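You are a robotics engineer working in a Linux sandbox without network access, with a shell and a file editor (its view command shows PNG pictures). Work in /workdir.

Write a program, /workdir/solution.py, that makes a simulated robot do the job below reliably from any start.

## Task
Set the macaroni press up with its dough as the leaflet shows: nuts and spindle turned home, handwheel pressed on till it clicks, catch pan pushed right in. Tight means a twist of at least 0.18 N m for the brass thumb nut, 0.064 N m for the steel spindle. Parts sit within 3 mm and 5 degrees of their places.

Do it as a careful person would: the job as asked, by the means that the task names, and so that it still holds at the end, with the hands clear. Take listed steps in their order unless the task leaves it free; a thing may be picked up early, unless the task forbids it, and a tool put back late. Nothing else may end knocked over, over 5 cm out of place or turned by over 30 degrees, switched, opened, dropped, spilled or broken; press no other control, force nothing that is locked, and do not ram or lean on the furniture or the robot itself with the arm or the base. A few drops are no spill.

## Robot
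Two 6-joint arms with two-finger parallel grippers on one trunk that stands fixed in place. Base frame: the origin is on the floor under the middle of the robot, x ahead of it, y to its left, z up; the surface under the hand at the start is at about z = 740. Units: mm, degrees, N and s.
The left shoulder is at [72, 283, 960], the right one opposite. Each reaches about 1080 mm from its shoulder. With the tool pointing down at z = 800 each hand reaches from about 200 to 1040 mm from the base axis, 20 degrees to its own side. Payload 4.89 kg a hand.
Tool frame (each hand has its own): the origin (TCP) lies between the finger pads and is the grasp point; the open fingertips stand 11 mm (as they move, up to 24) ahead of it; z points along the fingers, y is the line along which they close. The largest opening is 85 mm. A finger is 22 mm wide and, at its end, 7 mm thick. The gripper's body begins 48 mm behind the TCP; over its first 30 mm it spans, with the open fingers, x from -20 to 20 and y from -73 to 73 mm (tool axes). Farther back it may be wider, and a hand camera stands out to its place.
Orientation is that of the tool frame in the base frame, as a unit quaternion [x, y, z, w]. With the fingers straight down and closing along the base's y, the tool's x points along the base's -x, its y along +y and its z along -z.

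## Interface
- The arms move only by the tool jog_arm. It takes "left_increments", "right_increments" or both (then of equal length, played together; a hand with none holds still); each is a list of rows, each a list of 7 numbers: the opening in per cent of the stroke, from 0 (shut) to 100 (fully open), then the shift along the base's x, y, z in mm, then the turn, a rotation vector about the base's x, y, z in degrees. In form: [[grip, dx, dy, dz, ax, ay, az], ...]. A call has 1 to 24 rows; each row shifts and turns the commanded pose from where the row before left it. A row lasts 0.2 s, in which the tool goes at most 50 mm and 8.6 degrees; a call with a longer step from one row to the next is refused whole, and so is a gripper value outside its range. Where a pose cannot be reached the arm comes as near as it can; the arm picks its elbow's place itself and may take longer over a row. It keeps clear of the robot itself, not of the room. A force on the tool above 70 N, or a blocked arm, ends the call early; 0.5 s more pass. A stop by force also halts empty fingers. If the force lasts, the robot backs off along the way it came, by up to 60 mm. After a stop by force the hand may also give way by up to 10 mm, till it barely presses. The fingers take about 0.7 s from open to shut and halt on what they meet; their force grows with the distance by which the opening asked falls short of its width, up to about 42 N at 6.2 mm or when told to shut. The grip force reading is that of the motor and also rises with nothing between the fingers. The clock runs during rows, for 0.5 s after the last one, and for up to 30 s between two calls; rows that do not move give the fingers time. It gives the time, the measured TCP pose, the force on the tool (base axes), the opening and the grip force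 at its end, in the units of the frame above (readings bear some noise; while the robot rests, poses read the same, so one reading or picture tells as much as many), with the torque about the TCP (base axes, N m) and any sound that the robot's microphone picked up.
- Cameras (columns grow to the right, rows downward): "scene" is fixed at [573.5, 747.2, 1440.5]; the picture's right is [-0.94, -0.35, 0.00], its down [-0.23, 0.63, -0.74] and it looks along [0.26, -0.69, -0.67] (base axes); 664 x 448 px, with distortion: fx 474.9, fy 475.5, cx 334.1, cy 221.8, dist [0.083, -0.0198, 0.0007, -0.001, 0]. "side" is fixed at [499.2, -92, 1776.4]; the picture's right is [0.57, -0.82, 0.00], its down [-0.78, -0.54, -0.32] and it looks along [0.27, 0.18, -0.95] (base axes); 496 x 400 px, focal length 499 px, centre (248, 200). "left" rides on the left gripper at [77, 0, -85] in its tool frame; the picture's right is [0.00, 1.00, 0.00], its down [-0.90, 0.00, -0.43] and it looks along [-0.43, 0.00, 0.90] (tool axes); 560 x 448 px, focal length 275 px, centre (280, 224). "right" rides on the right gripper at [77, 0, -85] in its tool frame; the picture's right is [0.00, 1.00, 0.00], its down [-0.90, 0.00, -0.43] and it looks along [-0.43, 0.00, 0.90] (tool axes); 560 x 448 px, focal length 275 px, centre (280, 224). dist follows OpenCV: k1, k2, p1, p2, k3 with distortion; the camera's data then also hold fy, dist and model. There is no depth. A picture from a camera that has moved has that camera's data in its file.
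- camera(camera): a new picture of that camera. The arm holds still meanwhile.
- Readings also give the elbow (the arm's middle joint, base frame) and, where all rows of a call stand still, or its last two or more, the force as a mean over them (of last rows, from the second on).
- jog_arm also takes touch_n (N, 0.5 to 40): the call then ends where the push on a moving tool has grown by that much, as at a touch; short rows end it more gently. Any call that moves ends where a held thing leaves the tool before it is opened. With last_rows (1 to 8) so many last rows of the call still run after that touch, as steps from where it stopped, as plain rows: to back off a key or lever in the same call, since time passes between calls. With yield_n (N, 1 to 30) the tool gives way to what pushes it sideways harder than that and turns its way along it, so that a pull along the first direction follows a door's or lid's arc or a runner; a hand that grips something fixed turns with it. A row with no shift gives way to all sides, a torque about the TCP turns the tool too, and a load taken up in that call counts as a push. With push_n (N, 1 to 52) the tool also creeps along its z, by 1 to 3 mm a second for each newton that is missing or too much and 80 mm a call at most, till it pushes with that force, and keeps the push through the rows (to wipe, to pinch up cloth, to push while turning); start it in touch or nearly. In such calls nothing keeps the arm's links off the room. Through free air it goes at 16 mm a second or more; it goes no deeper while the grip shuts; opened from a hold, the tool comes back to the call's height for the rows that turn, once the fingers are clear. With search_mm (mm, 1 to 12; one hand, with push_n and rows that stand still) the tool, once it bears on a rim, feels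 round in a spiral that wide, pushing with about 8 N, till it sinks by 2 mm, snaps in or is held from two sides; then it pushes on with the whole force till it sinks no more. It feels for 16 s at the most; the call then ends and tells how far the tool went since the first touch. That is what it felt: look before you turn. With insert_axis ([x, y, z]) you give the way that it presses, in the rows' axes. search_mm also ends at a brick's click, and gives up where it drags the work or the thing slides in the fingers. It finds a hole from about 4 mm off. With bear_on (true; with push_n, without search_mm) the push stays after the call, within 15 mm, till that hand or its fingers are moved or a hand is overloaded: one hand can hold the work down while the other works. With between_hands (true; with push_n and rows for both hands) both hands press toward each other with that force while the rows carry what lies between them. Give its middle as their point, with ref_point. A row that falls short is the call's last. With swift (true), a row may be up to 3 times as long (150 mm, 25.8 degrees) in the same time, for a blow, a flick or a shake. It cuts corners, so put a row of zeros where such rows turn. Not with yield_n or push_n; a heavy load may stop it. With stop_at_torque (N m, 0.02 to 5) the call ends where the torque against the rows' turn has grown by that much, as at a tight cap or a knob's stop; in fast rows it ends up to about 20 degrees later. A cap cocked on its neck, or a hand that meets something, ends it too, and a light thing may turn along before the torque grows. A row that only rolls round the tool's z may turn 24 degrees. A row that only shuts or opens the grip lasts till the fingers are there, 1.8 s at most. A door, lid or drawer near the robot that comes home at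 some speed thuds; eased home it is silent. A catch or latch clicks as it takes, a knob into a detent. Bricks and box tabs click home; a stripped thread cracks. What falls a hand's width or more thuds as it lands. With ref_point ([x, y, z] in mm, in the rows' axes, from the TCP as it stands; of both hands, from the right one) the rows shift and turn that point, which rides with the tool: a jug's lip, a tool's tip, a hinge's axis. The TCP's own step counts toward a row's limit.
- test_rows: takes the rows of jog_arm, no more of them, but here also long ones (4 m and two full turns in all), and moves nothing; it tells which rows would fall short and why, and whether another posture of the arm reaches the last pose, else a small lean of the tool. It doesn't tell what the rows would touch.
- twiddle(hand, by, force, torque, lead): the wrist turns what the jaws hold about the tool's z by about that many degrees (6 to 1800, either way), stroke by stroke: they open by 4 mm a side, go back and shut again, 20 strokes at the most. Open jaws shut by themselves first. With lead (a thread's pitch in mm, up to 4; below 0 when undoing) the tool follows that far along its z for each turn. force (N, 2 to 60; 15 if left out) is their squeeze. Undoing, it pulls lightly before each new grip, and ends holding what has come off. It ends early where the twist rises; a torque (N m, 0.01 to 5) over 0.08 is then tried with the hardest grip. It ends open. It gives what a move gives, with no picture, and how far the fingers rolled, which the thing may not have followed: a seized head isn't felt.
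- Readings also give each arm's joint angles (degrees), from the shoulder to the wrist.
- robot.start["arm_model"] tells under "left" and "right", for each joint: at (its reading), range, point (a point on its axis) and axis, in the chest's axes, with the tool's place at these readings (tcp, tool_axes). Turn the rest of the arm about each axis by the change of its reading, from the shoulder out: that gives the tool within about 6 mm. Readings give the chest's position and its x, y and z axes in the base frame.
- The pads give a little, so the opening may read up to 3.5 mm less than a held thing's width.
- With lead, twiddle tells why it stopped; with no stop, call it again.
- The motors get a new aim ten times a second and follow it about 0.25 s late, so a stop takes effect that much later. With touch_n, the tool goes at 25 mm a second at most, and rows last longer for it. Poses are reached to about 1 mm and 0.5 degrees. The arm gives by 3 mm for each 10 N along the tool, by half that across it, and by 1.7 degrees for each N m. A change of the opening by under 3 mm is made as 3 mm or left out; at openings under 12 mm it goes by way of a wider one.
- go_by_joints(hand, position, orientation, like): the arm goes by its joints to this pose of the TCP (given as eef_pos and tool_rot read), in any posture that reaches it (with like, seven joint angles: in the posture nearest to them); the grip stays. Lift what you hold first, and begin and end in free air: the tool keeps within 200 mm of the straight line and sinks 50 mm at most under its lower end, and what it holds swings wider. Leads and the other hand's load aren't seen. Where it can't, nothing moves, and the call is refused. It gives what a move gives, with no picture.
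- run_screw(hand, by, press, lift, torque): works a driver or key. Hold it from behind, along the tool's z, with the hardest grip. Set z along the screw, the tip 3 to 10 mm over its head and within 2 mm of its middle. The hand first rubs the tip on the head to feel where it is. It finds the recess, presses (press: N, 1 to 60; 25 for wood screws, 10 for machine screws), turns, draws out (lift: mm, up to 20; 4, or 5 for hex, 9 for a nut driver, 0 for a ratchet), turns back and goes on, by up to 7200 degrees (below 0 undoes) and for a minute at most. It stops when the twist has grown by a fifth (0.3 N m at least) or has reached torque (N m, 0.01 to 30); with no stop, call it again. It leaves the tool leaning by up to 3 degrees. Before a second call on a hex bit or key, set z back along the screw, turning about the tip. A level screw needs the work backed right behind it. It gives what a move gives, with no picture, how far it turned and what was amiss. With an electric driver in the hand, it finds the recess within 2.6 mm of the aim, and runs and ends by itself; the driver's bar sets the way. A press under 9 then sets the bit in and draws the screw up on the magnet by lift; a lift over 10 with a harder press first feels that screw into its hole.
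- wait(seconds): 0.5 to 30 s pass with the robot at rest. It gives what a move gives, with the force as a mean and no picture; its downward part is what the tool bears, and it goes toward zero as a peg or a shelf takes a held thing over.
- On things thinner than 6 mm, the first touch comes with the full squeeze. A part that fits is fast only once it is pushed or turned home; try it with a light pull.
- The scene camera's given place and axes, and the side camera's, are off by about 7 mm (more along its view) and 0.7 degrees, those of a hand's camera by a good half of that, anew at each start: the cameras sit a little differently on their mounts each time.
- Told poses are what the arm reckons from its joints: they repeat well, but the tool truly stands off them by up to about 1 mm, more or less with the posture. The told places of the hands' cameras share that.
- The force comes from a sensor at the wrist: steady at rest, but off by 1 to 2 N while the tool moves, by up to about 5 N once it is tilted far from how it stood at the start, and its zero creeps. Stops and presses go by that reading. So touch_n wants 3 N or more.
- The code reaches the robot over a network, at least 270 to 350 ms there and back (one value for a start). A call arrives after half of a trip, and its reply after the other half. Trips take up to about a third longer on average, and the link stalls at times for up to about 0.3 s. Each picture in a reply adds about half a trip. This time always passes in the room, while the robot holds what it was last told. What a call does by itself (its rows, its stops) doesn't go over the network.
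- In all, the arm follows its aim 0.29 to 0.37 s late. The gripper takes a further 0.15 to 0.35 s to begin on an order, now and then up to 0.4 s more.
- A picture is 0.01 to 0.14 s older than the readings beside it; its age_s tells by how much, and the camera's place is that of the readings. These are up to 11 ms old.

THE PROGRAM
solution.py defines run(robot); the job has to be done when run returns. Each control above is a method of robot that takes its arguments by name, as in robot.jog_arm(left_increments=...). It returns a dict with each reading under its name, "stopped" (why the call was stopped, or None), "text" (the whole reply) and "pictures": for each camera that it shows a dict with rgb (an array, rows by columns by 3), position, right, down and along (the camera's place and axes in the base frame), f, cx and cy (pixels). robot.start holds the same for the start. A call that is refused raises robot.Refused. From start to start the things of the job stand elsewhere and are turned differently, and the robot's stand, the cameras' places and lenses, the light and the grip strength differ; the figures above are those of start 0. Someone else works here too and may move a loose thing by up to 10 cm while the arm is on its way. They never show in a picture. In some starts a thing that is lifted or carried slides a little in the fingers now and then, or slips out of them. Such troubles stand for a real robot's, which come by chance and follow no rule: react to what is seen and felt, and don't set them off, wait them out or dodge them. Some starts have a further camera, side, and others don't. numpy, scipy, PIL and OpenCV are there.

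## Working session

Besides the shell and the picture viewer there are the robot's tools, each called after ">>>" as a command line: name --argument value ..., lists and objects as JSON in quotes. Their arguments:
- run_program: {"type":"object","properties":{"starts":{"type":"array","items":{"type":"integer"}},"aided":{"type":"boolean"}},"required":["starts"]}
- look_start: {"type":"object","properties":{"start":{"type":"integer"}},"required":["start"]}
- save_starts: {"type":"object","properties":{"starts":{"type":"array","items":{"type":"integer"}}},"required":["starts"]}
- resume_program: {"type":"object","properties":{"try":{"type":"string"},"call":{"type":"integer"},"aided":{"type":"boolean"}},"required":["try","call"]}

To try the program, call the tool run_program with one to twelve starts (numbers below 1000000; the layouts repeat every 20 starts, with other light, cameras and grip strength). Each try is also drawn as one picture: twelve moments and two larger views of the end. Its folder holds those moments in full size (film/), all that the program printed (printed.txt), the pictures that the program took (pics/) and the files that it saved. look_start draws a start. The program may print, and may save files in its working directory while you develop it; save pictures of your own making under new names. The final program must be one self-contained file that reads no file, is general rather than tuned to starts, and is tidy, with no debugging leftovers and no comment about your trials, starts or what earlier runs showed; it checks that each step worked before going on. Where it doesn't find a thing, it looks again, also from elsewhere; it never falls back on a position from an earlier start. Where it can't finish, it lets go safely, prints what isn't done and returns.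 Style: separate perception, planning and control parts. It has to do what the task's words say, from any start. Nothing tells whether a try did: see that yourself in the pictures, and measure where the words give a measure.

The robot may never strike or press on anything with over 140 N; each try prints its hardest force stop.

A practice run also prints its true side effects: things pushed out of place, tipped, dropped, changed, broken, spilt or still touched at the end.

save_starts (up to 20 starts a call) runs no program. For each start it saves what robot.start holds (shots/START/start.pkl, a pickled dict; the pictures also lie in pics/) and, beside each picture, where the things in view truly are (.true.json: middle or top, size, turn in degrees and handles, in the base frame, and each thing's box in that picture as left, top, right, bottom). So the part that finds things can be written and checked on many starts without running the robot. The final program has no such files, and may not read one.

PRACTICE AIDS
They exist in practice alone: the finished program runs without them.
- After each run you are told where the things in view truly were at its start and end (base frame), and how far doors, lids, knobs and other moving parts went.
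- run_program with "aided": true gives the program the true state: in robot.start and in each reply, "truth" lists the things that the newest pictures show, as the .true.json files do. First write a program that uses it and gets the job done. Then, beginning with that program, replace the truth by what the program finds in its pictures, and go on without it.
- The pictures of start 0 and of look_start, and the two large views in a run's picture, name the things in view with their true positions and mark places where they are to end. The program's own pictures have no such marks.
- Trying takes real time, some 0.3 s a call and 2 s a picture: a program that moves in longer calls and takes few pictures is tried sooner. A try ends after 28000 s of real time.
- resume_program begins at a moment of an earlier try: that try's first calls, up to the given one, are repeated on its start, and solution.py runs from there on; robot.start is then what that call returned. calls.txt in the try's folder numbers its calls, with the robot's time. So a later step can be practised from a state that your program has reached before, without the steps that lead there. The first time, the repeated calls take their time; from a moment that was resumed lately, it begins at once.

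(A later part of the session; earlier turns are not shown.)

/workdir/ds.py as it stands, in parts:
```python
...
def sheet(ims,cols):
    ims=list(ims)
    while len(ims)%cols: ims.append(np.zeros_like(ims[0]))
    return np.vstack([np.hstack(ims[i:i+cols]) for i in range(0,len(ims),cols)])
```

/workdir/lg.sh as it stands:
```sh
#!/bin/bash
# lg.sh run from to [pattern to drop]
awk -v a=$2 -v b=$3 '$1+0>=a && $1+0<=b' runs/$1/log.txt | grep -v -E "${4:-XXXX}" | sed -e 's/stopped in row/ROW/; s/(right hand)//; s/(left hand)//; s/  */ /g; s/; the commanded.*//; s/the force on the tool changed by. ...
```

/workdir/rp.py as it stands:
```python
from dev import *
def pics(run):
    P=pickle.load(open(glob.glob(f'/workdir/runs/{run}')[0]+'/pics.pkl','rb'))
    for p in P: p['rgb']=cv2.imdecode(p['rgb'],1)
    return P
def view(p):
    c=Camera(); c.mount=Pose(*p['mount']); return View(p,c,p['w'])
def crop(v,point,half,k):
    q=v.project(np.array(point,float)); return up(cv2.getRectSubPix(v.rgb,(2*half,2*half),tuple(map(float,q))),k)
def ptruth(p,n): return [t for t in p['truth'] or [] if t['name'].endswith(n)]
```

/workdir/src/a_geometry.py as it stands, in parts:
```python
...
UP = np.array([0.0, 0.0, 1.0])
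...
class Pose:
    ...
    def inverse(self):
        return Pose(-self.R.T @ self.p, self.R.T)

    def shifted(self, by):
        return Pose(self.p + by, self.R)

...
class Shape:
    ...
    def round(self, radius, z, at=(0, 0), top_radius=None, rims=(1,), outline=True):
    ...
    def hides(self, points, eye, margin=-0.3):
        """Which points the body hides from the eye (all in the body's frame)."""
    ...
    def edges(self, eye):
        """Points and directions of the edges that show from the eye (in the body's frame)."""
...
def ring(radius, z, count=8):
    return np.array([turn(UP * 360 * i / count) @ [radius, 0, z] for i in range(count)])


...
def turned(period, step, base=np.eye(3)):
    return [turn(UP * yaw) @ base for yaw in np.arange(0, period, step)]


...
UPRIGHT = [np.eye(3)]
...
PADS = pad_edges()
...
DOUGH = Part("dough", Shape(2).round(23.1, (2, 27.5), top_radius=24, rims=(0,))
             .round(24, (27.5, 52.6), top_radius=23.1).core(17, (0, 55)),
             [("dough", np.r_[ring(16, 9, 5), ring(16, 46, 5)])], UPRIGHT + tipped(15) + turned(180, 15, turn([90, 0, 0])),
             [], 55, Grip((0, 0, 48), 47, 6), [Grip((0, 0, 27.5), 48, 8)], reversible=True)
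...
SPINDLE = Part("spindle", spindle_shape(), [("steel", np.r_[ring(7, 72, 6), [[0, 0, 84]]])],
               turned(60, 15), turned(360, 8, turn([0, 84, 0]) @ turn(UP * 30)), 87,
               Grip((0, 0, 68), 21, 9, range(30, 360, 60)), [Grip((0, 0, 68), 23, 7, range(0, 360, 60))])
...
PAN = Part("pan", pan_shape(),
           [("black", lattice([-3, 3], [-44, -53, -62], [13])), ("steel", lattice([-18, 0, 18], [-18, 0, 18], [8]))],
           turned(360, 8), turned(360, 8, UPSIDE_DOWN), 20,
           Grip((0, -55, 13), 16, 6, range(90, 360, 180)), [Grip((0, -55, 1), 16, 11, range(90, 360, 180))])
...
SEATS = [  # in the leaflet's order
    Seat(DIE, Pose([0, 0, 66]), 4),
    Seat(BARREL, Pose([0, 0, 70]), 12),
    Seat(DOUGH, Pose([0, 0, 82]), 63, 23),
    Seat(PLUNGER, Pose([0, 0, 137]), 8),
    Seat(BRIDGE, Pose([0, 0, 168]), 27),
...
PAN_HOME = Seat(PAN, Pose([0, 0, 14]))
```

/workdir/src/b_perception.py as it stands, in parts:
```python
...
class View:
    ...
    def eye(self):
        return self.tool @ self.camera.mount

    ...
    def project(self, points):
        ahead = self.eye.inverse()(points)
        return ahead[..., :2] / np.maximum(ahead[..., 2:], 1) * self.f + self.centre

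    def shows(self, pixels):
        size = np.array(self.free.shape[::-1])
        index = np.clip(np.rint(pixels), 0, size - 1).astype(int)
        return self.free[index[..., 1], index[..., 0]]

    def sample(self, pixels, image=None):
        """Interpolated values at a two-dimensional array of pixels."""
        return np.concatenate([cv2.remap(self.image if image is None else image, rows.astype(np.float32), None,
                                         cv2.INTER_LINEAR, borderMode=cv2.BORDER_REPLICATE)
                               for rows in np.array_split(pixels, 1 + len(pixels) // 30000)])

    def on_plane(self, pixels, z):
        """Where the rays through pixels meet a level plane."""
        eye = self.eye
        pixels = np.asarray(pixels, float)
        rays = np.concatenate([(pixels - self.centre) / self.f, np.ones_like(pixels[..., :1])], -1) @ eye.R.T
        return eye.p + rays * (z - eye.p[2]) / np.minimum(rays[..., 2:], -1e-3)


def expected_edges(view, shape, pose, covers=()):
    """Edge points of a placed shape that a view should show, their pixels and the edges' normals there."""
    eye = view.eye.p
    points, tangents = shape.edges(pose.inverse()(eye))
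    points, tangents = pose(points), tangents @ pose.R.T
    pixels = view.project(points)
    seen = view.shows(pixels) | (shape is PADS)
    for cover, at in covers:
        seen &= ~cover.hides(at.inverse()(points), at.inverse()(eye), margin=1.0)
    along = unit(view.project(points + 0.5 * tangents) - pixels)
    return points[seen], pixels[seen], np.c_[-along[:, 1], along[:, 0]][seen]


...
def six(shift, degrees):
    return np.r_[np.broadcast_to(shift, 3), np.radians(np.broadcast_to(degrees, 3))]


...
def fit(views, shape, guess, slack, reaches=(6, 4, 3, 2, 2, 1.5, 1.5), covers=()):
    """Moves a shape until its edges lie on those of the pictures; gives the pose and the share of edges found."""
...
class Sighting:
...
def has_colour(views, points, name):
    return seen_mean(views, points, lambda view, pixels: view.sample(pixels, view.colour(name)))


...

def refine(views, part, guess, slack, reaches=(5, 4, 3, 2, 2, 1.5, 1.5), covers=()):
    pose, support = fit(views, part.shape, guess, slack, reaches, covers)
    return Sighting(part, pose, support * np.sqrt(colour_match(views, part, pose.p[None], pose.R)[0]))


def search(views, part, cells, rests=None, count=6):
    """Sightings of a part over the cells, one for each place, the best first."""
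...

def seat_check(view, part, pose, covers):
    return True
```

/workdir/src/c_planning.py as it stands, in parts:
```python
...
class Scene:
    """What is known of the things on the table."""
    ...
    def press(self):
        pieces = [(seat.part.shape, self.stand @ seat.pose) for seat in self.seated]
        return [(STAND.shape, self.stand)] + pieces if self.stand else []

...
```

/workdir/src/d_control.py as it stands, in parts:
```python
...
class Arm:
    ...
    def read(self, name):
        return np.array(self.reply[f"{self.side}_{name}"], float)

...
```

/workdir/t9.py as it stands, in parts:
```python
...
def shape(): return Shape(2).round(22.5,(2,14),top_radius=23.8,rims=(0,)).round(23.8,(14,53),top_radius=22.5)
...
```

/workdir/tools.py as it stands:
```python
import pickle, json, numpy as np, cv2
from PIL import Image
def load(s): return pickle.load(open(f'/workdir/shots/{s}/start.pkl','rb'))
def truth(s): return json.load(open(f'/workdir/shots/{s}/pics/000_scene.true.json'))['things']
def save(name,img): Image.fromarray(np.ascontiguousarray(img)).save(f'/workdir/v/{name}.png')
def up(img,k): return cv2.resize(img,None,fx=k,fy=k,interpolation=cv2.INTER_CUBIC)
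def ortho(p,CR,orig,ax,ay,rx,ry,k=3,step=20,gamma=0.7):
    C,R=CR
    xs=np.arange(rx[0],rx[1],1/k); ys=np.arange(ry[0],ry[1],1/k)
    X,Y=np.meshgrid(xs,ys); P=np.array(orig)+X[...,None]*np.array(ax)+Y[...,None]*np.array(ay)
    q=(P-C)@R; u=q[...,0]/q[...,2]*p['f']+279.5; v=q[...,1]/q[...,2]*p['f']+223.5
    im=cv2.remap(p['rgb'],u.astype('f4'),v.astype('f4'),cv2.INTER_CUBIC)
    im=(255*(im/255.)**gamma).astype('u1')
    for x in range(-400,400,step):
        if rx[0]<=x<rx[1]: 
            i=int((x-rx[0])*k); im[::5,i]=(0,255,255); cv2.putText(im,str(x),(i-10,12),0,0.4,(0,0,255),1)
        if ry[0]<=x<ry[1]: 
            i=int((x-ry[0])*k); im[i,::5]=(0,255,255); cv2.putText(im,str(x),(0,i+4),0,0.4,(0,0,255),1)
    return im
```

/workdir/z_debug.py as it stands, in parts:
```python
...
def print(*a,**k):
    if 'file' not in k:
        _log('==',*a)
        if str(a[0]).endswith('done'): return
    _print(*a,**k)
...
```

```bash
cd /workdir
cat ds.py | head -40; cat dev.py | head -40; W=200 ./lg.sh 014_start44 900 1100 '^ *[0-9.]+ +jog' | head -40
```

```text
import pickle, glob, numpy as np, cv2
from tools import save, up
RUNS={int(p.split('start')[1]):p for p in sorted(glob.glob('/workdir/runs/01[01]_start*')) if glob.glob(p+'/ex.pkl')}
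def ld(s): return pickle.load(open(RUNS[s]+'/ex.pkl','rb'))
def sheet(ims,cols):
    ims=list(ims)
    while len(ims)%cols: ims.append(np.zeros_like(ims[0]))
    return np.vstack([np.hstack(ims[i:i+cols]) for i in range(0,len(ims),cols)])
import glob
for f in sorted(glob.glob('/workdir/src/[a-z]_*.py')): exec(compile(open(f).read(),f,'exec'))
from ds import *
np.set_printoptions(precision=2,suppress=True,linewidth=170)
def tru(d,n,key='start'):
    return [t for t in d[key]['truth'] if t['name'].endswith(n)]
def stand_true(d):
    t=tru(d,'stand')[0]; R=turn(UP*t['yaw']); return Pose(np.r_[t['centre'][:2],TABLE]+20*R[:,1],R)
def draw(view,items,k=3,crop=None,pad=15,size=None):
    im=up(view.rgb,k).copy(); allp=[]
    for shape,pose in items:
        P,px,n=expected_edges(view,shape,pose); allp.append(px)
        for q in px: cv2.circle(im,tuple(((q+0.5)*k*4-2).astype(int)),3,(0,255,255),-1,cv2.LINE_AA,2)
    if size:
        a=np.vstack(allp); c=(a.min(0)+a.max(0))/2*k if len(a) else np.array([280,224])*k
        return cv2.getRectSubPix(im,(size,size),tuple(map(float,c)))
    return im
CAL=pickle.load(open('/workdir/cal.pkl','rb'))
def camera_of(s,side):
    c=Camera(); c.mount=Pose(*CAL[s,side][:2]); return c
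def stand_of(s,side): return Pose(*CAL[s,side][2:])
SIDE=dict(die='left',barrel='left',dough='left',plunger='left',pan='left',bridge='right',nut0='right',nut1='right',spindle='right',handwheel='right')
def true_of(d,n,key='start'):
    t=tru(d,n.rstrip('01'),key); return t[int(n[-1])] if n.startswith('nut') else t[0]
 901.4 look #74 l [-0.1 -0.1 -0.1]
 905.2 look #75 l [ 0.1 0.4 -0.2]
 905.2 stand [671.5 42.1 739.3] y-97 t0.1 0.70
 905.2 pan on stand [ -0.1 -52.7 14.4] y-0 t2.2 [(603, 51, 764, -97, 0)]
 905.2 == pan laid: done
 909.7 look #76 l [-0.2 0.1 -0.2]
 913.6 look #77 l [-0.1 0.2 -0.3]
 913.6 stand [671.5 42. 739.4] y-97 t0.1 0.70
 913.6 pan on stand [ -0.1 -52.5 13.7] y-0 t1.8 [(603, 51, 764, -97, 0)]
 913.6 plan_pan_push 0.13 [583.7 56.9 786.1] y173 t157.9
 913.6 plan_pan_push 0.13 [582.7 48.5 786.1] y173 t157.8
 944.9 look #78 l [ 0. 0.4 -0.4]
 948.7 look #79 l [0.1 0.2 0.1]
 948.7 stand [671.5 42. 739.4] y-97 t0.1 0.73
 948.7 == pan pushed in: it is not on the stand
 960.0 look #80 l [-0.2 0.1 -0.4]
 963.9 look #81 l [ 0.2 0.1 -0.1]
 963.9 stand [671.6 42.1 739.4] y-97 t0.1 0.72
 963.9 == pan pushed in: it is not on the stand
 975.3 look #82 l [ 0.1 0.1 -0.2]
 979.2 look #83 l [ 0.3 0. -0.3]
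 979.2 stand [671.7 42. 739.3] y-97 t0.1 0.70
 979.2 == pan pushed in: it is not on the stand
 990.5 look #84 l [-0. 0.1 -0.2]
 994.4 look #85 l [0.5 0.3 0.4]
 994.4 stand [671.9 42.1 739.4] y-97 t0.1 0.72
 994.4 == pan pushed in: it is not on the stand
1005.8 look #86 l [ 0.2 -0.1 -0.3]
1009.7 look #87 l [ 0.2 0.3 -0.3]
1009.7 stand [671.5 42.1 739.3] y-97 t0.1 0.74
1009.7 == pan pushed in: it is not on the stand
1017.1 Traceback (most recent call last):
```

```bash
cd /workdir && cat > t41.py <<'EOF'
from rp import *
ims=[]
for run,idx in (('014_start44',(76,77,78,79)),):
    P=pics(run)
    for i in idx:
        v=view(P[i]); ims.append(v.rgb)
save('a',sheet(ims,2))
EOF
python t41.py; grep -n "look\|pan" runs/014_start49/log.txt | tail -32 | head -14
```

```text
557: 978.5  examine pan 0.75 ev234 [739.3 335.4 749.1] y-73 t0.0 [739.3 335.4 759.1] [(723, 330, 759, -73, 0)]
558: 978.5  search pan [79, 80] ['0.77 [741.6 336.8 773.5] y108 t178.1']
559: 978.5  examine pan 0.80 ev64 [742.2 335.7 770.8] y107 t173.2 [741.4 336.6 760.9] [(723, 330, 759, -73, 0)]
562: 984.3  look #81 l [0.1 0.1 0. ]
568:1003.4  look #82 l [0.2 0.1 0. ]
569:1003.4  held pan 0.66 [ 0.04  0.   -0.73  0.   -1.9  -0.  ] at [578.5  25.8 886.4] t2 [(562, 25, 885, -90, 0)]
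580:1029.9  look #83 l [ 0.   0.3 -0. ]
582:1034.1  look #84 l [ 0.1 -0.2  0.1]
584:1034.1  pan on stand [  0.2 -48.6  14.8] y1 t1.9 [(593, 24, 764, -90, 0)]
585:1034.1 == pan laid: done
587:1038.8  look #85 l [ 0.3  0.2 -0.1]
589:1042.8  look #86 l [-0.2 -0.3  0.1]
591:1042.8  pan on stand [  0.5 -50.3  14. ] y1 t2.1 [(593, 24, 764, -90, 0)]
592:1042.8  plan_pan_push 0.13 [569.7  29.6 786. ] y-180 t157.7
```

View /workdir/v/a.png

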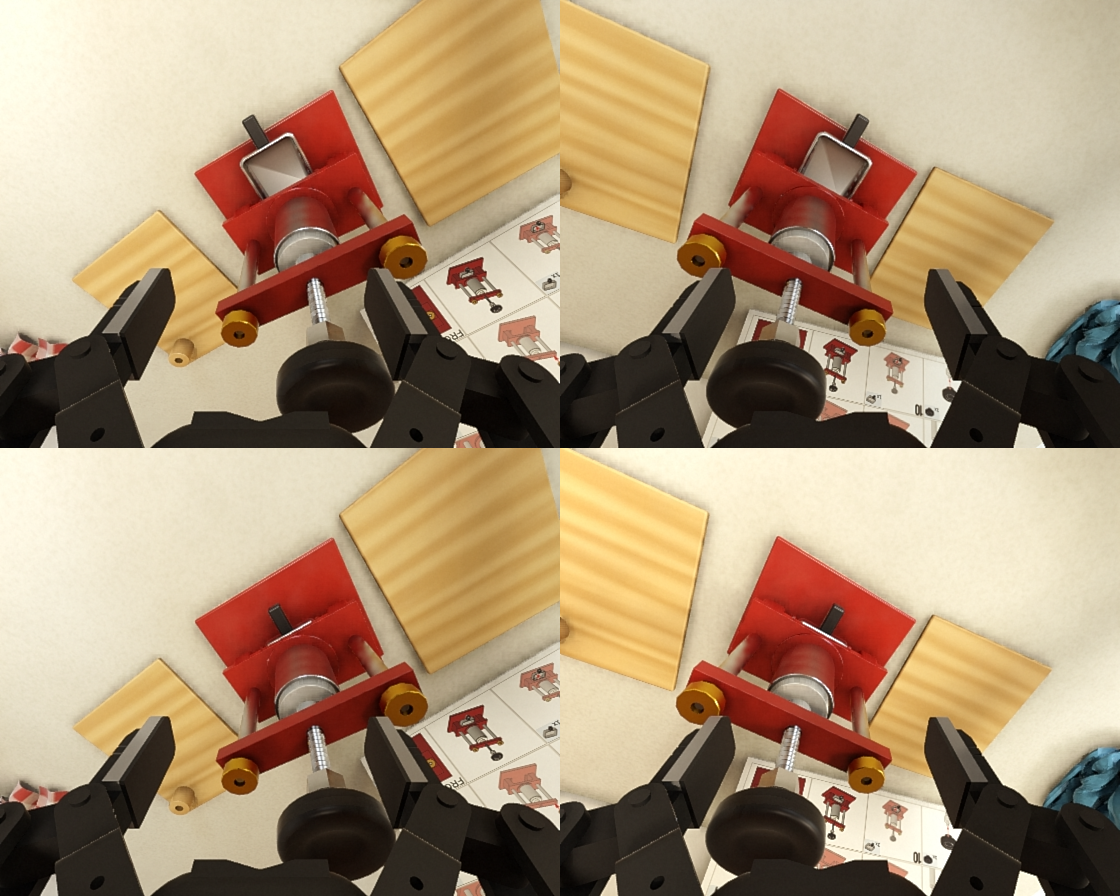

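```bash
cd /workdir && python - <<'EOF'
import re
p='src/b_perception.py'; s=open(p).read()
a=s.index('    def on_plane(self'); b=s.index('def expected_edges')
s=s[:a].rstrip()+'''

    def uncovered(self, points, covers):
        """Which points none of the placed shapes hides."""
        return ~np.any([shape.hides(at.inverse()(points), at.inverse()(self.eye.p), margin=1.0) for shape, at in covers], axis=0)


'''+s[b:]
s=s.replace('''    eye = view.eye.p
    points, tangents = shape.edges(pose.inverse()(eye))
''','''    points, tangents = shape.edges(pose.inverse()(view.eye.p))
''').replace('''    seen = view.shows(pixels) | (shape is PADS)
    for cover, at in covers:
        seen &= ~cover.hides(at.inverse()(points), at.inverse()(eye), margin=1.0)
''','''    seen = (view.shows(pixels) | (shape is PADS)) & view.uncovered(points, covers)
''')
s=s.replace('''def refine(views, part, guess, slack, reaches=(5, 4, 3, 2, 2, 1.5, 1.5), covers=()):
    pose, support = fit(views, part.shape, guess, slack, reaches, covers)
''','''def refine(views, part, guess, slack, reaches=(5, 4, 3, 2, 2, 1.5, 1.5)):
    pose, support = fit(views, part.shape, guess, slack, reaches)
''')
a=s.index('def seat_check')
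s=s[:a]+'''def on_press(views, part, guesses, slack, covers):
    """The best sighting, near one of the guesses, of a part that the press may largely hide."""
    name, patch = part.patches[0]
    found = []
    for guess in guesses:
        pose, support = fit(views, part.shape, guess, slack, (4, 3, 2, 1.5, 1.5), covers)
        shown = [has_colour([view], pose(patch)[None, uncovered], name)[0] for view in views
                 for uncovered in [view.uncovered(pose(patch), covers)] if uncovered.any()]
        found.append(Sighting(part, pose, support * np.sqrt(max(shown, default=0))))
    return max(found, key=lambda seen: seen.score)
'''
open(p,'w').write(s)
EOF
cat > t42.py <<'EOF'
from rp import *
import re,sys
for run in sys.argv[1:]:
    P=pics(run); L=open(glob.glob(f'runs/{run}')[0]+'/log.txt').read().split('\n'); last=None
    print(run)
    for l in L:
        m=re.search(r'look #(\d+)',l)
        if m: last=int(m[1])
        if 'seat check' in l or 'not on the stand' in l:
            p=P[last]; v=view(p); sc=Scene(); sc.stand=Pose(*p['stand']); n=p['seated']; sc.seated=SEATS[:n]
            out=''
            if n==9:
                vs=[view(P[last-1]),v]
                s=on_press(vs,PAN,[sc.stand@PAN_HOME.pose.shifted([0,-w,0]) for w in range(0,80,6)],six([2,4,1],[1,1,3]),sc.press())
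                print('  pan',f'{s.score:.2f}',(sc.stand.inverse()@s.pose).p); break
            for k in (n,n+1):
                if k>8: break
                seat=SEATS[k]; sc.seated=SEATS[:k]; at=sc.stand@seat.pose
                g=[at.shifted(UP*h)@Pose(np.zeros(3),R) for h in (0,6) for R in (turned(60,15) if seat.part is SPINDLE else UPRIGHT)]
                s=on_press([v],seat.part,g,six([1,1,4],[3,3,6]),sc.press())
                out+=f' | {seat.part.name:9s} {s.score:.2f} {(s.pose.p-at.p).round(1)} t{s.pose.tilt:.1f}'
            print(' ',last,out)
EOF
python t42.py 014_start44 014_start49 014_start58 014_start42
```

```text
014_start44
  18  | die       0.76 [0.4 1.1 2.4] t0.4 | barrel    0.01 [ 1.7 -2.3 -0.6] t1.6
  24  | barrel    0.34 [-0.5  0.8  1.1] t0.4 | dough     0.00 [0. 0. 0.] t0.1
  34  | dough     0.00 [0. 0. 0.] t0.1 | plunger   0.02 [-1.6  1.7  9.5] t1.3
  40  | plunger   0.81 [-0.2 -0.6  0.8] t0.4 | bridge    0.06 [-0.3 -0.1  1.3] t2.1
  46  | bridge    0.82 [-0.4  0.5  1.5] t0.7 | nut       0.00 [-0.3 -0.4  1.1] t1.1
  52  | nut       0.80 [-0.5 -0.6  0.9] t1.4 | nut       0.00 [-1.8  0.4  1.5] t2.7
  58  | nut       0.84 [ 0.1 -0.4  1.4] t1.4 | spindle   0.05 [0.3 0.2 4.5] t0.5
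  64  | spindle   0.65 [0.6 0.  0.9] t1.2 | handwheel 0.00 [-0.2  0.   1. ] t0.6
  69  | handwheel 0.81 [-0.4  0.5  1.8] t2.1
  pan 0.86 [-1.02  1.6  14.13]
014_start49
  22  | die       0.77 [-0.3  1.1  1.8] t0.6 | barrel    0.00 [ 1.5 -2.  -1.5] t1.4
  28  | barrel    0.32 [0.5 1.2 1. ] t0.5 | dough     0.00 [0. 0. 0.] t0.1
  38  | dough     0.00 [0. 0. 0.] t0.1 | plunger   0.00 [-0.6  0.7 -1.7] t2.7
  44  | plunger   0.88 [-0.   0.4  1.1] t0.3 | bridge    0.06 [-0.6 -0.1  2.1] t0.5
  50  | bridge    0.90 [ 0.  -0.4  1.9] t1.3 | nut       0.00 [ 0.1 -0.1  0.6] t0.6
  56  | nut       0.89 [-0.2 -0.5  1.1] t1.0 | nut       0.00 [-1.   0.4 -0.4] t4.1
  62  | nut       0.84 [-0.8  0.2  0.8] t2.4 | spindle   0.26 [-0.1 -0.5  0.7] t0.2
  68  | spindle   0.76 [0.7 0.4 0.3] t1.0 | handwheel 0.07 [0.4 0.2 7.1] t0.7
  78  | handwheel 0.87 [0.2 0.  0.5] t2.5
  pan 0.84 [ 0.55  1.56 14.03]
014_start58
  18  | die       0.84 [-0.8 -0.1  1.9] t1.2 | barrel    0.06 [ 0.3 -0.9  5.3] t1.1
  24  | barrel    0.00 [-1.1  0.4  0.9] t0.3 | dough     0.00 [0. 0. 0.] t0.0
  30  | dough     0.00 [0. 0. 0.] t0.0 | plunger   0.00 [-1.  -0.   1.5] t1.6
  36  | plunger   0.88 [-0.2  0.9  0.6] t0.2 | bridge    0.23 [-1.2 -0.5  0.1] t0.1
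  42  | bridge    0.83 [0.1 0.5 0.8] t0.4 | nut       0.00 [-0.5  0.7 -0.6] t1.2
  52  | nut       0.80 [-0.1  0.   0.5] t1.3 | nut       0.00 [0. 0. 0.] t0.1
  58  | nut       0.86 [-0.7 -0.2  1. ] t2.2 | spindle   0.18 [-0.6  0.4  1.8] t1.1
014_start42
  18  | die       0.73 [-0.9 -0.5  2.5] t2.0 | barrel    0.06 [0.9 0.7 6. ] t1.2
  24  | barrel    0.21 [-0.3 -0.1  5. ] t0.2 | dough     0.00 [0. 0. 0.] t0.0
```

```bash
cd /workdir && cat > t41.py <<'EOF'
from rp import *
ims=[]
for run,idx in (('014_start44',(18,24,34,40)),('014_start58',(18,24,30,36))):
    P=pics(run)
    for i in idx:
        v=view(P[i]); st=Pose(*P[i]['stand']); ims.append(crop(v,st([0,0,70 if i==18 else 130]),100,1.5) if 0 else up(cv2.getRectSubPix(v.rgb,(160,160),tuple(map(float,v.project(st([0,0,70 if i==18 else 130]))))),2))
save('a',sheet(ims,4))
EOF
python t41.py
```

```text
(no output)
```

View /workdir/v/a.png

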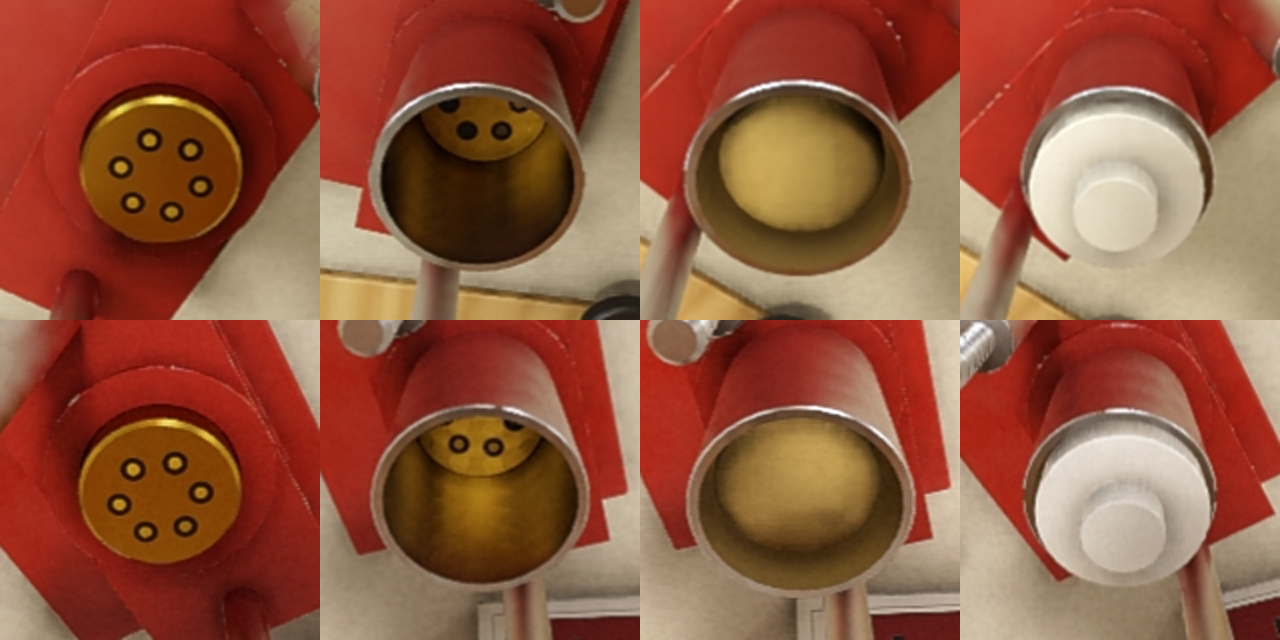

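```bash
cd /workdir && cat > t42.py <<'EOF'
from rp import *
import re,sys
for run in sys.argv[1:]:
    P=pics(run); L=open(glob.glob(f'runs/{run}')[0]+'/log.txt').read().split('\n'); last=None
    print(run)
    for l in L:
        m=re.search(r'look #(\d+)',l)
        if m: last=int(m[1])
        if 'seat check' in l:
            p=P[last]; v=view(p); sc=Scene(); sc.stand=Pose(*p['stand']); n=p['seated']
            out=''
            if n>2: break
            for k in (n,n+1):
                if k not in (1,2): continue
                seat=SEATS[k]; sc.seated=SEATS[:1]; at=sc.stand@seat.pose
                pose,sup=fit([v],seat.part.shape,at,six([1,1,3],[2,2,6]),(4,3,2,1.5,1.5),sc.press())
                t=v.sample(v.project(sc.stand(ring(10,137)))[None],v._tones)[0]
                out+=f' | {seat.part.name:7s} {sup:.2f} {(pose.p-at.p).round(1)} {t.min(0)} {t.max(0)}'
            print(' ',last,n,out)
EOF
python t42.py 014_start44 014_start49 014_start58 014_start42 014_start40 014_start59 014_start48 013_start13
```

```text
014_start44
  18 0  | barrel  0.22 [ 1.7 -2.3 -0.8] [-2.    0.63  0.21] [-1.15  1.29  1.07]
  24 1  | barrel  0.79 [-0.5  0.8  1.1] [-2.    0.36  0.82] [-0.82  0.55  1.35] | dough   0.25 [0.7 0.6 1.4] [-2.    0.36  0.82] [-0.82  0.55  1.35]
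  34 2  | dough   0.48 [-0.1  0.3 -0.2] [-0.47  0.12  0.45] [-0.2   0.16  0.54]
014_start49
  22 0  | barrel  0.22 [ 1.5 -2.  -1.5] [-2.04  0.03  0.06] [-0.28  1.27  1.59]
  28 1  | barrel  0.81 [0.6 1.2 1. ] [-2.19  0.4   0.71] [-0.95  0.61  1.43] | dough   0.23 [ 0.  -0.2 -0.7] [-2.19  0.4   0.71] [-0.95  0.61  1.43]
  38 2  | dough   0.29 [-0.1 -0.7  1.7] [-0.38  0.1   0.44] [-0.09  0.14  0.5 ]
014_start58
  18 0  | barrel  0.21 [ 2.6 -0.7 -0.2] [-1.85  0.33  0.06] [-0.72  1.25  0.18]
  24 1  | barrel  0.79 [-1.1  0.4  0.9] [-1.01  0.24  1.23] [-0.4   0.36  1.39] | dough   0.24 [-0.3  0.4  1.9] [-1.01  0.24  1.23] [-0.4   0.36  1.39]
  30 2  | dough   0.50 [ 0.4 -0.2 -2.3] [-0.74  0.13  0.46] [-0.26  0.23  0.56]
014_start42
  18 0  | barrel  0.17 [ 2.9 -0.9 -0.5] [-1.96  0.08  0.09] [-0.49  1.38  0.97]
  24 1  | barrel  0.81 [-0.2 -0.1  1.1] [-1.63  0.25  0.86] [-0.55  0.4   1.28] | dough   0.21 [0.1 0.  2. ] [-1.63  0.25  0.86] [-0.55  0.4   1.28]
014_start40
  18 0  | barrel  0.22 [ 1.8 -1.7 -1.9] [-2.46  0.05  0.07] [-0.36  1.52  0.97]
  24 1  | barrel  0.79 [-0.2  0.7  0.9] [-2.24  0.36  0.42] [-0.96  0.58  1.3 ] | dough   0.23 [ 0.2 -0.   1.7] [-2.24  0.36  0.42] [-0.96  0.58  1.3 ]
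  30 2  | dough   0.49 [-0.3 -0.9  0.4] [-0.64  0.13  0.46] [-0.3   0.19  0.54]
014_start59
  18 0  | barrel  0.18 [ 1.8 -2.5 -0.5] [-2.19  0.16  0.1 ] [-0.58  1.32  1.62]
  24 1  | barrel  0.85 [-0.9  0.3  0.9] [-2.13  0.37  1.02] [-0.99  0.66  1.41] | dough   0.25 [0.7 1.2 0.3] [-2.13  0.37  1.02] [-0.99  0.66  1.41]
014_start48
  18 0  | barrel  0.21 [ 1.7 -1.5 -0.6] [-2.52  1.32  0.17] [-1.9   1.45  0.29]
013_start13
  18 0  | barrel  0.21 [ 2.4 -1.  -1.6] [-1.76  0.14  0.05] [-0.39  1.23  0.79]
  24 1  | barrel  0.86 [0.1 0.8 1.1] [-1.58  0.34  0.84] [-0.72  0.46  1.34] | dough   0.31 [-1.1 -1.   4.1] [-1.58  0.34  0.84] [-0.72  0.46  1.34]
  30 2  | dough   0.45 [-0.2 -0.2  0.3] [-0.57  0.12  0.46] [-0.22  0.18  0.51]
```

```bash
cd /workdir && grep -n "farther" runs/014_start40/log.txt | head -3; n=$(grep -n "farther" runs/014_start40/log.txt | head -1 | cut -d: -f1); sed -n "$((n-22)),$((n+3))p" runs/014_start40/log.txt | sed 's/  */ /g' | cut -c1-220; tail -n 3 runs/014_start40/calls.txt | cut -c1-300; grep -n -i "refus" runs/014_start40/calls.txt | head -2 | cut -c1-400
```

```text
403: 674.6 == spindle: row 1 steps farther than a row can; nothing moved
 635.9 jog r n12 p[ 812.9 -260.8 882.9] roll0 w41.2/41 ff0.0 F[0.2 0.3 0.2] Mz0.05 
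 635.9 look #57 r [-0.1 0.3 0.1]
 640.1 jog r n13 {'touch_n': 5.0} p[ 813. -260.8 832.5] roll-0 w41.2/41 ff0.1 F[0.8 0.6 0.3] Mz0.04 
 641.4 jog r n2 p[ 813. -260.9 832.7] roll-0 w41.2/41 ff0.0 F[0.3 0.6 0.3] Mz0.03 
 643.2 jog r n1 p[ 813. -260.8 832.7] roll-0 w20.8/0 ff48.7 F[0.5 0.2 0.9] Mz0.03 
 645.7 jog r n8 p[ 812.8 -260.4 877.1] roll-0 w20.8/0 ff49.1 F[ 0.2 0. -1.4] Mz0.02 
 645.7 plan_seating 0.00 [ 0. 0. 180.] y-90 t0.0
 653.9 jog r n31 p[ 721.1 13.6 1030.2] roll-135 w20.8/0 ff48.7 F[ 0.8 0. -0.6] Mz0.03 
 653.9 look #58 r [-0.1 0.2 0.2]
 653.9 held spindle 0.61 [11.64 0.06 1.42 -0.2 10.16 0.07] at [724.9 12.4 988.4] t10 [(720, 14, 990, 68, 1)]
 653.9 stand [722.6 13.7 740.2] y-82 t0.0 0.71
 656.5 jog r n5 p[ 726. 12.2 1018.4] roll-137 w20.8/0 ff48.6 F[-0.4 0.1 -0.6] Mz0.01 
 656.5 look #59 r [-0.2 0.3 0. ]
 656.5 held spindle 0.59 [0. 0. 0. 0. 0. 0.] at [723.1 13.7 976.3] t0 [(719, 15, 979, 68, 10)]
 656.5 stand [722.4 13.6 740.2] y-82 t0.0 0.77
 658.6 jog r n3 p[ 725. 12.4 1015.9] roll-137 w20.8/0 ff48.7 F[-0.2 0.7 -0.6] Mz0.02 
 660.9 jog r n7 {'touch_n': 5} p[ 725.1 12.3 1005. ] roll-138 w20.8/0 ff48.7 F[-1. 0.3 4.1] Mz0.0 
 662.3 jog r n2 p[ 725.1 12.3 1005. ] roll-138 w20.8/0 ff48.5 F[-0.9 0.1 3.9] Mz0.0 
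 662.3 lowered spindle [-0.1 0. -0.8] [(718, 15, 965, 68, 11)]
 672.5 jog r n35 {'push_n': 5, 'stop_at_torque': 0.19} p[ 723.7 17.6 1004.8] roll140 w20.8/0 ff48.8 F[ 0.3 -0.4 4.2] Mz0.07 
 672.5 screw height 9.6 twist 0.07 [(720, 12, 965, 156, 11)]
 674.6 jog r n1 p[ 723.9 17.5 1004.8] roll140 w35.6/35 ff0.1 F[-0.2 0. 0.6] Mz0.05 thud
 674.6 == spindle: row 1 steps farther than a row can; nothing moved
 676.3 jog r n2 p[ 723.9 17.5 1004.8] roll140 w35.6/35 ff0.1 F[-0.1 0. 0.1] Mz0.03 
 677.9 jog r n1 p[ 723.9 17.5 1004.8] roll140 w47.6/48 ff0.1 F[0.1 0.1 0.2] Mz0.04 
 680.4 jog r n8 {'touch_n': 12} p[ 726.2 22.2 1033. ] roll141 w47.6/48 ff0.0 F[0.2 0.3 0.2] Mz0.04 
383 956.3 s jog_arm
384 956.6 s camera
385 968.9 s jog_arm
```

```bash
cd /workdir && n=$(grep -n "out of reach" runs/014_start48/log.txt | head -1 | cut -d: -f1); sed -n "$((n-12)),$((n+1))p" runs/014_start48/log.txt | sed 's/  */ /g' | cut -c1-200; echo; n=$(grep -n "was moved" runs/014_start58/log.txt | head -1 | cut -d: -f1); sed -n "$((n-9)),$((n+1))p" runs/014_start58/log.txt | sed 's/  */ /g' | cut -c1-200; echo; sed -n 1,22p runs/014_start49/log.txt | grep -v jog | cut -c1-200;  grep -n -B4 -A22 "does not look" runs/014_start49/log.txt | grep -v " jog" | cut -c1-200
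```

```text
 131.6 look #20 l [ 0.1 0.1 -0.2]
 131.6 search pan [19, 20] ['0.75 [675.8 344. 751. ] y173 t0.8', '0.30 [697.6 344.3 739.2] y-170 t3.1']
 131.6 examine pan 0.71 ev213 [676.4 344.3 749.2] y173 t0.0 [676.4 344.3 759.2] [(680, 361, 759, 173, 0)]
 131.6 search pan [19, 20] ['0.81 [679.2 343. 768. ] y-4 t174.0', '0.34 [718.8 404.7 761.5] y175 t171.8']
 131.6 examine pan 0.76 ev69 [679.9 344. 767.6] y-5 t180.0 [679.9 344. 757.6] [(680, 361, 759, 173, 0)]
 131.6 grasp 0.25 grip (0, -55, 13) lean -5 spare 20 [683.2 400.5 780.6] y-97 t175.0
 138.8 jog l n13 p[683.7 404.3 830.3] roll-70 w36.5/36 ff0.1 F[ 0.9 -0.2 0. ] Mz-0.03 
 138.8 look #21 l [-0.2 0.4 0. ]
 142.8 jog l n13 {'touch_n': 5.0} p[682.7 400.7 781.5] roll-71 w36.5/36 ff0.0 F[ 0.6 -0.2 0. ] Mz-0.02 
 144.2 jog l n2 p[682.5 400.5 781.4] roll-71 w36.5/36 ff0.1 F[ 0.6 0. -0.2] Mz-0.03 
 145.9 jog l n1 p[682.5 400.5 781.3] roll-71 w15.9/0 ff47.9 F[ 0.3 0. -0.2] Mz-0.03 
 148.1 jog l n6 p[682.8 400.7 806.1] roll-71 w15.9/0 ff47.0 F[ 0.8 0. -1.3] Mz-0.04 
 148.1 == pan laid: a pose is out of reach
 149.4 jog l n2 p[682.8 400.7 806. ] roll-71 w15.9/0 ff48.2 F[ 0.9 -0.1 -1.2] Mz-0.04 

 660.0 jog l n13 p[796.9 278.2 892.6] roll-40 w85.3/85 ff0.1 F[ 0.1 -0.2 0.3] Mz-0.01 
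 660.0 look #60 l [0. 0.3 0.1]
 660.0 search pan [59, 60] ['0.82 [780.9 290. 750. ] y52 t0.8', '0.27 [797.3 304.2 741.2] y32 t1.4']
 660.0 examine pan 0.81 ev270 [781.2 290.1 749.3] y52 t0.0 [781.2 290.1 759.3] [(795, 280, 759, 52, 0)]
 660.0 search pan [59, 60] ['0.75 [785.1 291. 771.3] y-131 t176.8']
 660.0 examine pan 0.76 ev69 [783.2 293.7 766.4] y-132 t172.2 [784.3 292.8 756.5] [(795, 280, 759, 52, 0)]
 660.0 grasp 0.54 grip (0, -55, 13) lean 10 spare 20 [827.1 254.3 780.4] y-38 t170.0
 668.4 jog l n22 p[834.3 249.8 829.3] roll-146 w35.6/36 ff0.1 F[-0.2 -0.1 1. ] Mz0.02 
 668.4 look #61 l [-0.5 0.4 0.1]
 668.4 == pan laid: it was moved
 670.2 jog l n2 p[834.3 249.8 829.3] roll-146 w35.6/36 ff0.0 F[ 0. -0.2 1.3] Mz0.01 

   6.9  look #0 r [ 0.  -0.2  0.2]
   6.9  search stand [0] ['0.72 [656.3  24.  740.6] y-90 t0.0', '0.32 [656.5  44.9 740.2] y-90 t0.0']
  12.2  look #1 r [-0.1  0.3  0.2]
  16.7  look #2 r [-0.3  0.2 -0.3]
  21.5  look #3 r [-0.3 -0.   0.1]
  21.5  calibrate [661.1  25.4 740.8] y-90 t0.0 0.83 [-3.5  -0.02  3.68 -0.31 -0.27  0.23]
  27.3  look #4 r [0.1 0.1 0.1]
  30.6  look #5 r [-0.2  0.2  0.2]
  33.7  look #6 r [ 0.  -0.1 -0.1]
  33.7  search leaflet [4, 5, 6] ['0.52 [818.4  49.3 740.1] y-93 t55.0', '0.46 [817.3  26.3 740.1] y-93 t55.0']
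  33.7  search bridge [4, 5, 6] ['0.86 [ 522.5 -179.8  749.2] y126 t3.1', '0.57 [640.  -58.  743.6] y-0 t4.6', '0.56 [ 507.1 -158.1  749. ] y126 t4.3']
  33.7  search nut [4, 5, 6] ['0.89 [ 693.  -221.7  750.5] y0 t3.5', '0.86 [ 629.9 -302.8  750.1] y-135 t3.7']
  33.7  search spindle [4, 5, 6] ['0.77 [ 728.5 -273.1  750.1] y35 t3.0', '0.43 [692.4  15.9 754.1] y-14 t5.1', '0.43 [ 590.2 -514.3  740.5] y15 t1.1']
  33.7  search handwheel [4, 5, 6] ['0.70 [ 765.6 -152.8  743.7] y0 t29.5', '0.35 [ 780.7 -177.6  734.1] y80 t45.4', '0.31 [930.2  14.6 756.9] y100 t44.0']
28-  51.2  look #8 l [-0.2 -0.1 -0.1]
30-  55.9  look #9 l [ 0.4 -0.4 -0. ]
31-  55.9  calibrate [659.   30.5 740.9] y-89 t0.0 0.33 [-2.13 -0.94  3.84 -0.07 -0.22 -0.14]
32:  55.9 == left side: the stand does not look as it should
38-  67.3  look #10 l [ 0.  -0.1 -0.1]
39-  67.3  search stand [10] ['0.75 [651.   29.7 740.1] y-90 t0.0', '0.29 [650.1  63.9 740.3] y-90 t0.0', '0.20 [601.3  29.3 740.2] y90 t0.0']
41-  72.7  look #11 l [0.2 0.2 0.2]
43-  77.2  look #12 l [-0.  -0.   0.2]
45-  81.8  look #13 l [ 0.2 -0.5 -0.3]
46-  81.8  calibrate [659.1  25.3 739.3] y-90 t0.0 0.78 [-7.86 -4.77  5.25  0.05 -0.65  0.07]
48-  87.7  look #14 l [-0.1 -0.3 -0.5]
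50-  91.0  look #15 l [-0.1  0.1  0.2]
52-  94.4  look #16 l [ 0.1 -0.1  0.3]
53-  94.4  search die [14, 15, 16] ['0.78 [549.4 275.5 749. ] y90 t10.7']
54-  94.4  search barrel [14, 15, 16] ['0.71 [747.1 179.4 746.9] y-45 t13.6', '0.44 [789.8 161.3 747.2] y-180 t18.2']
```

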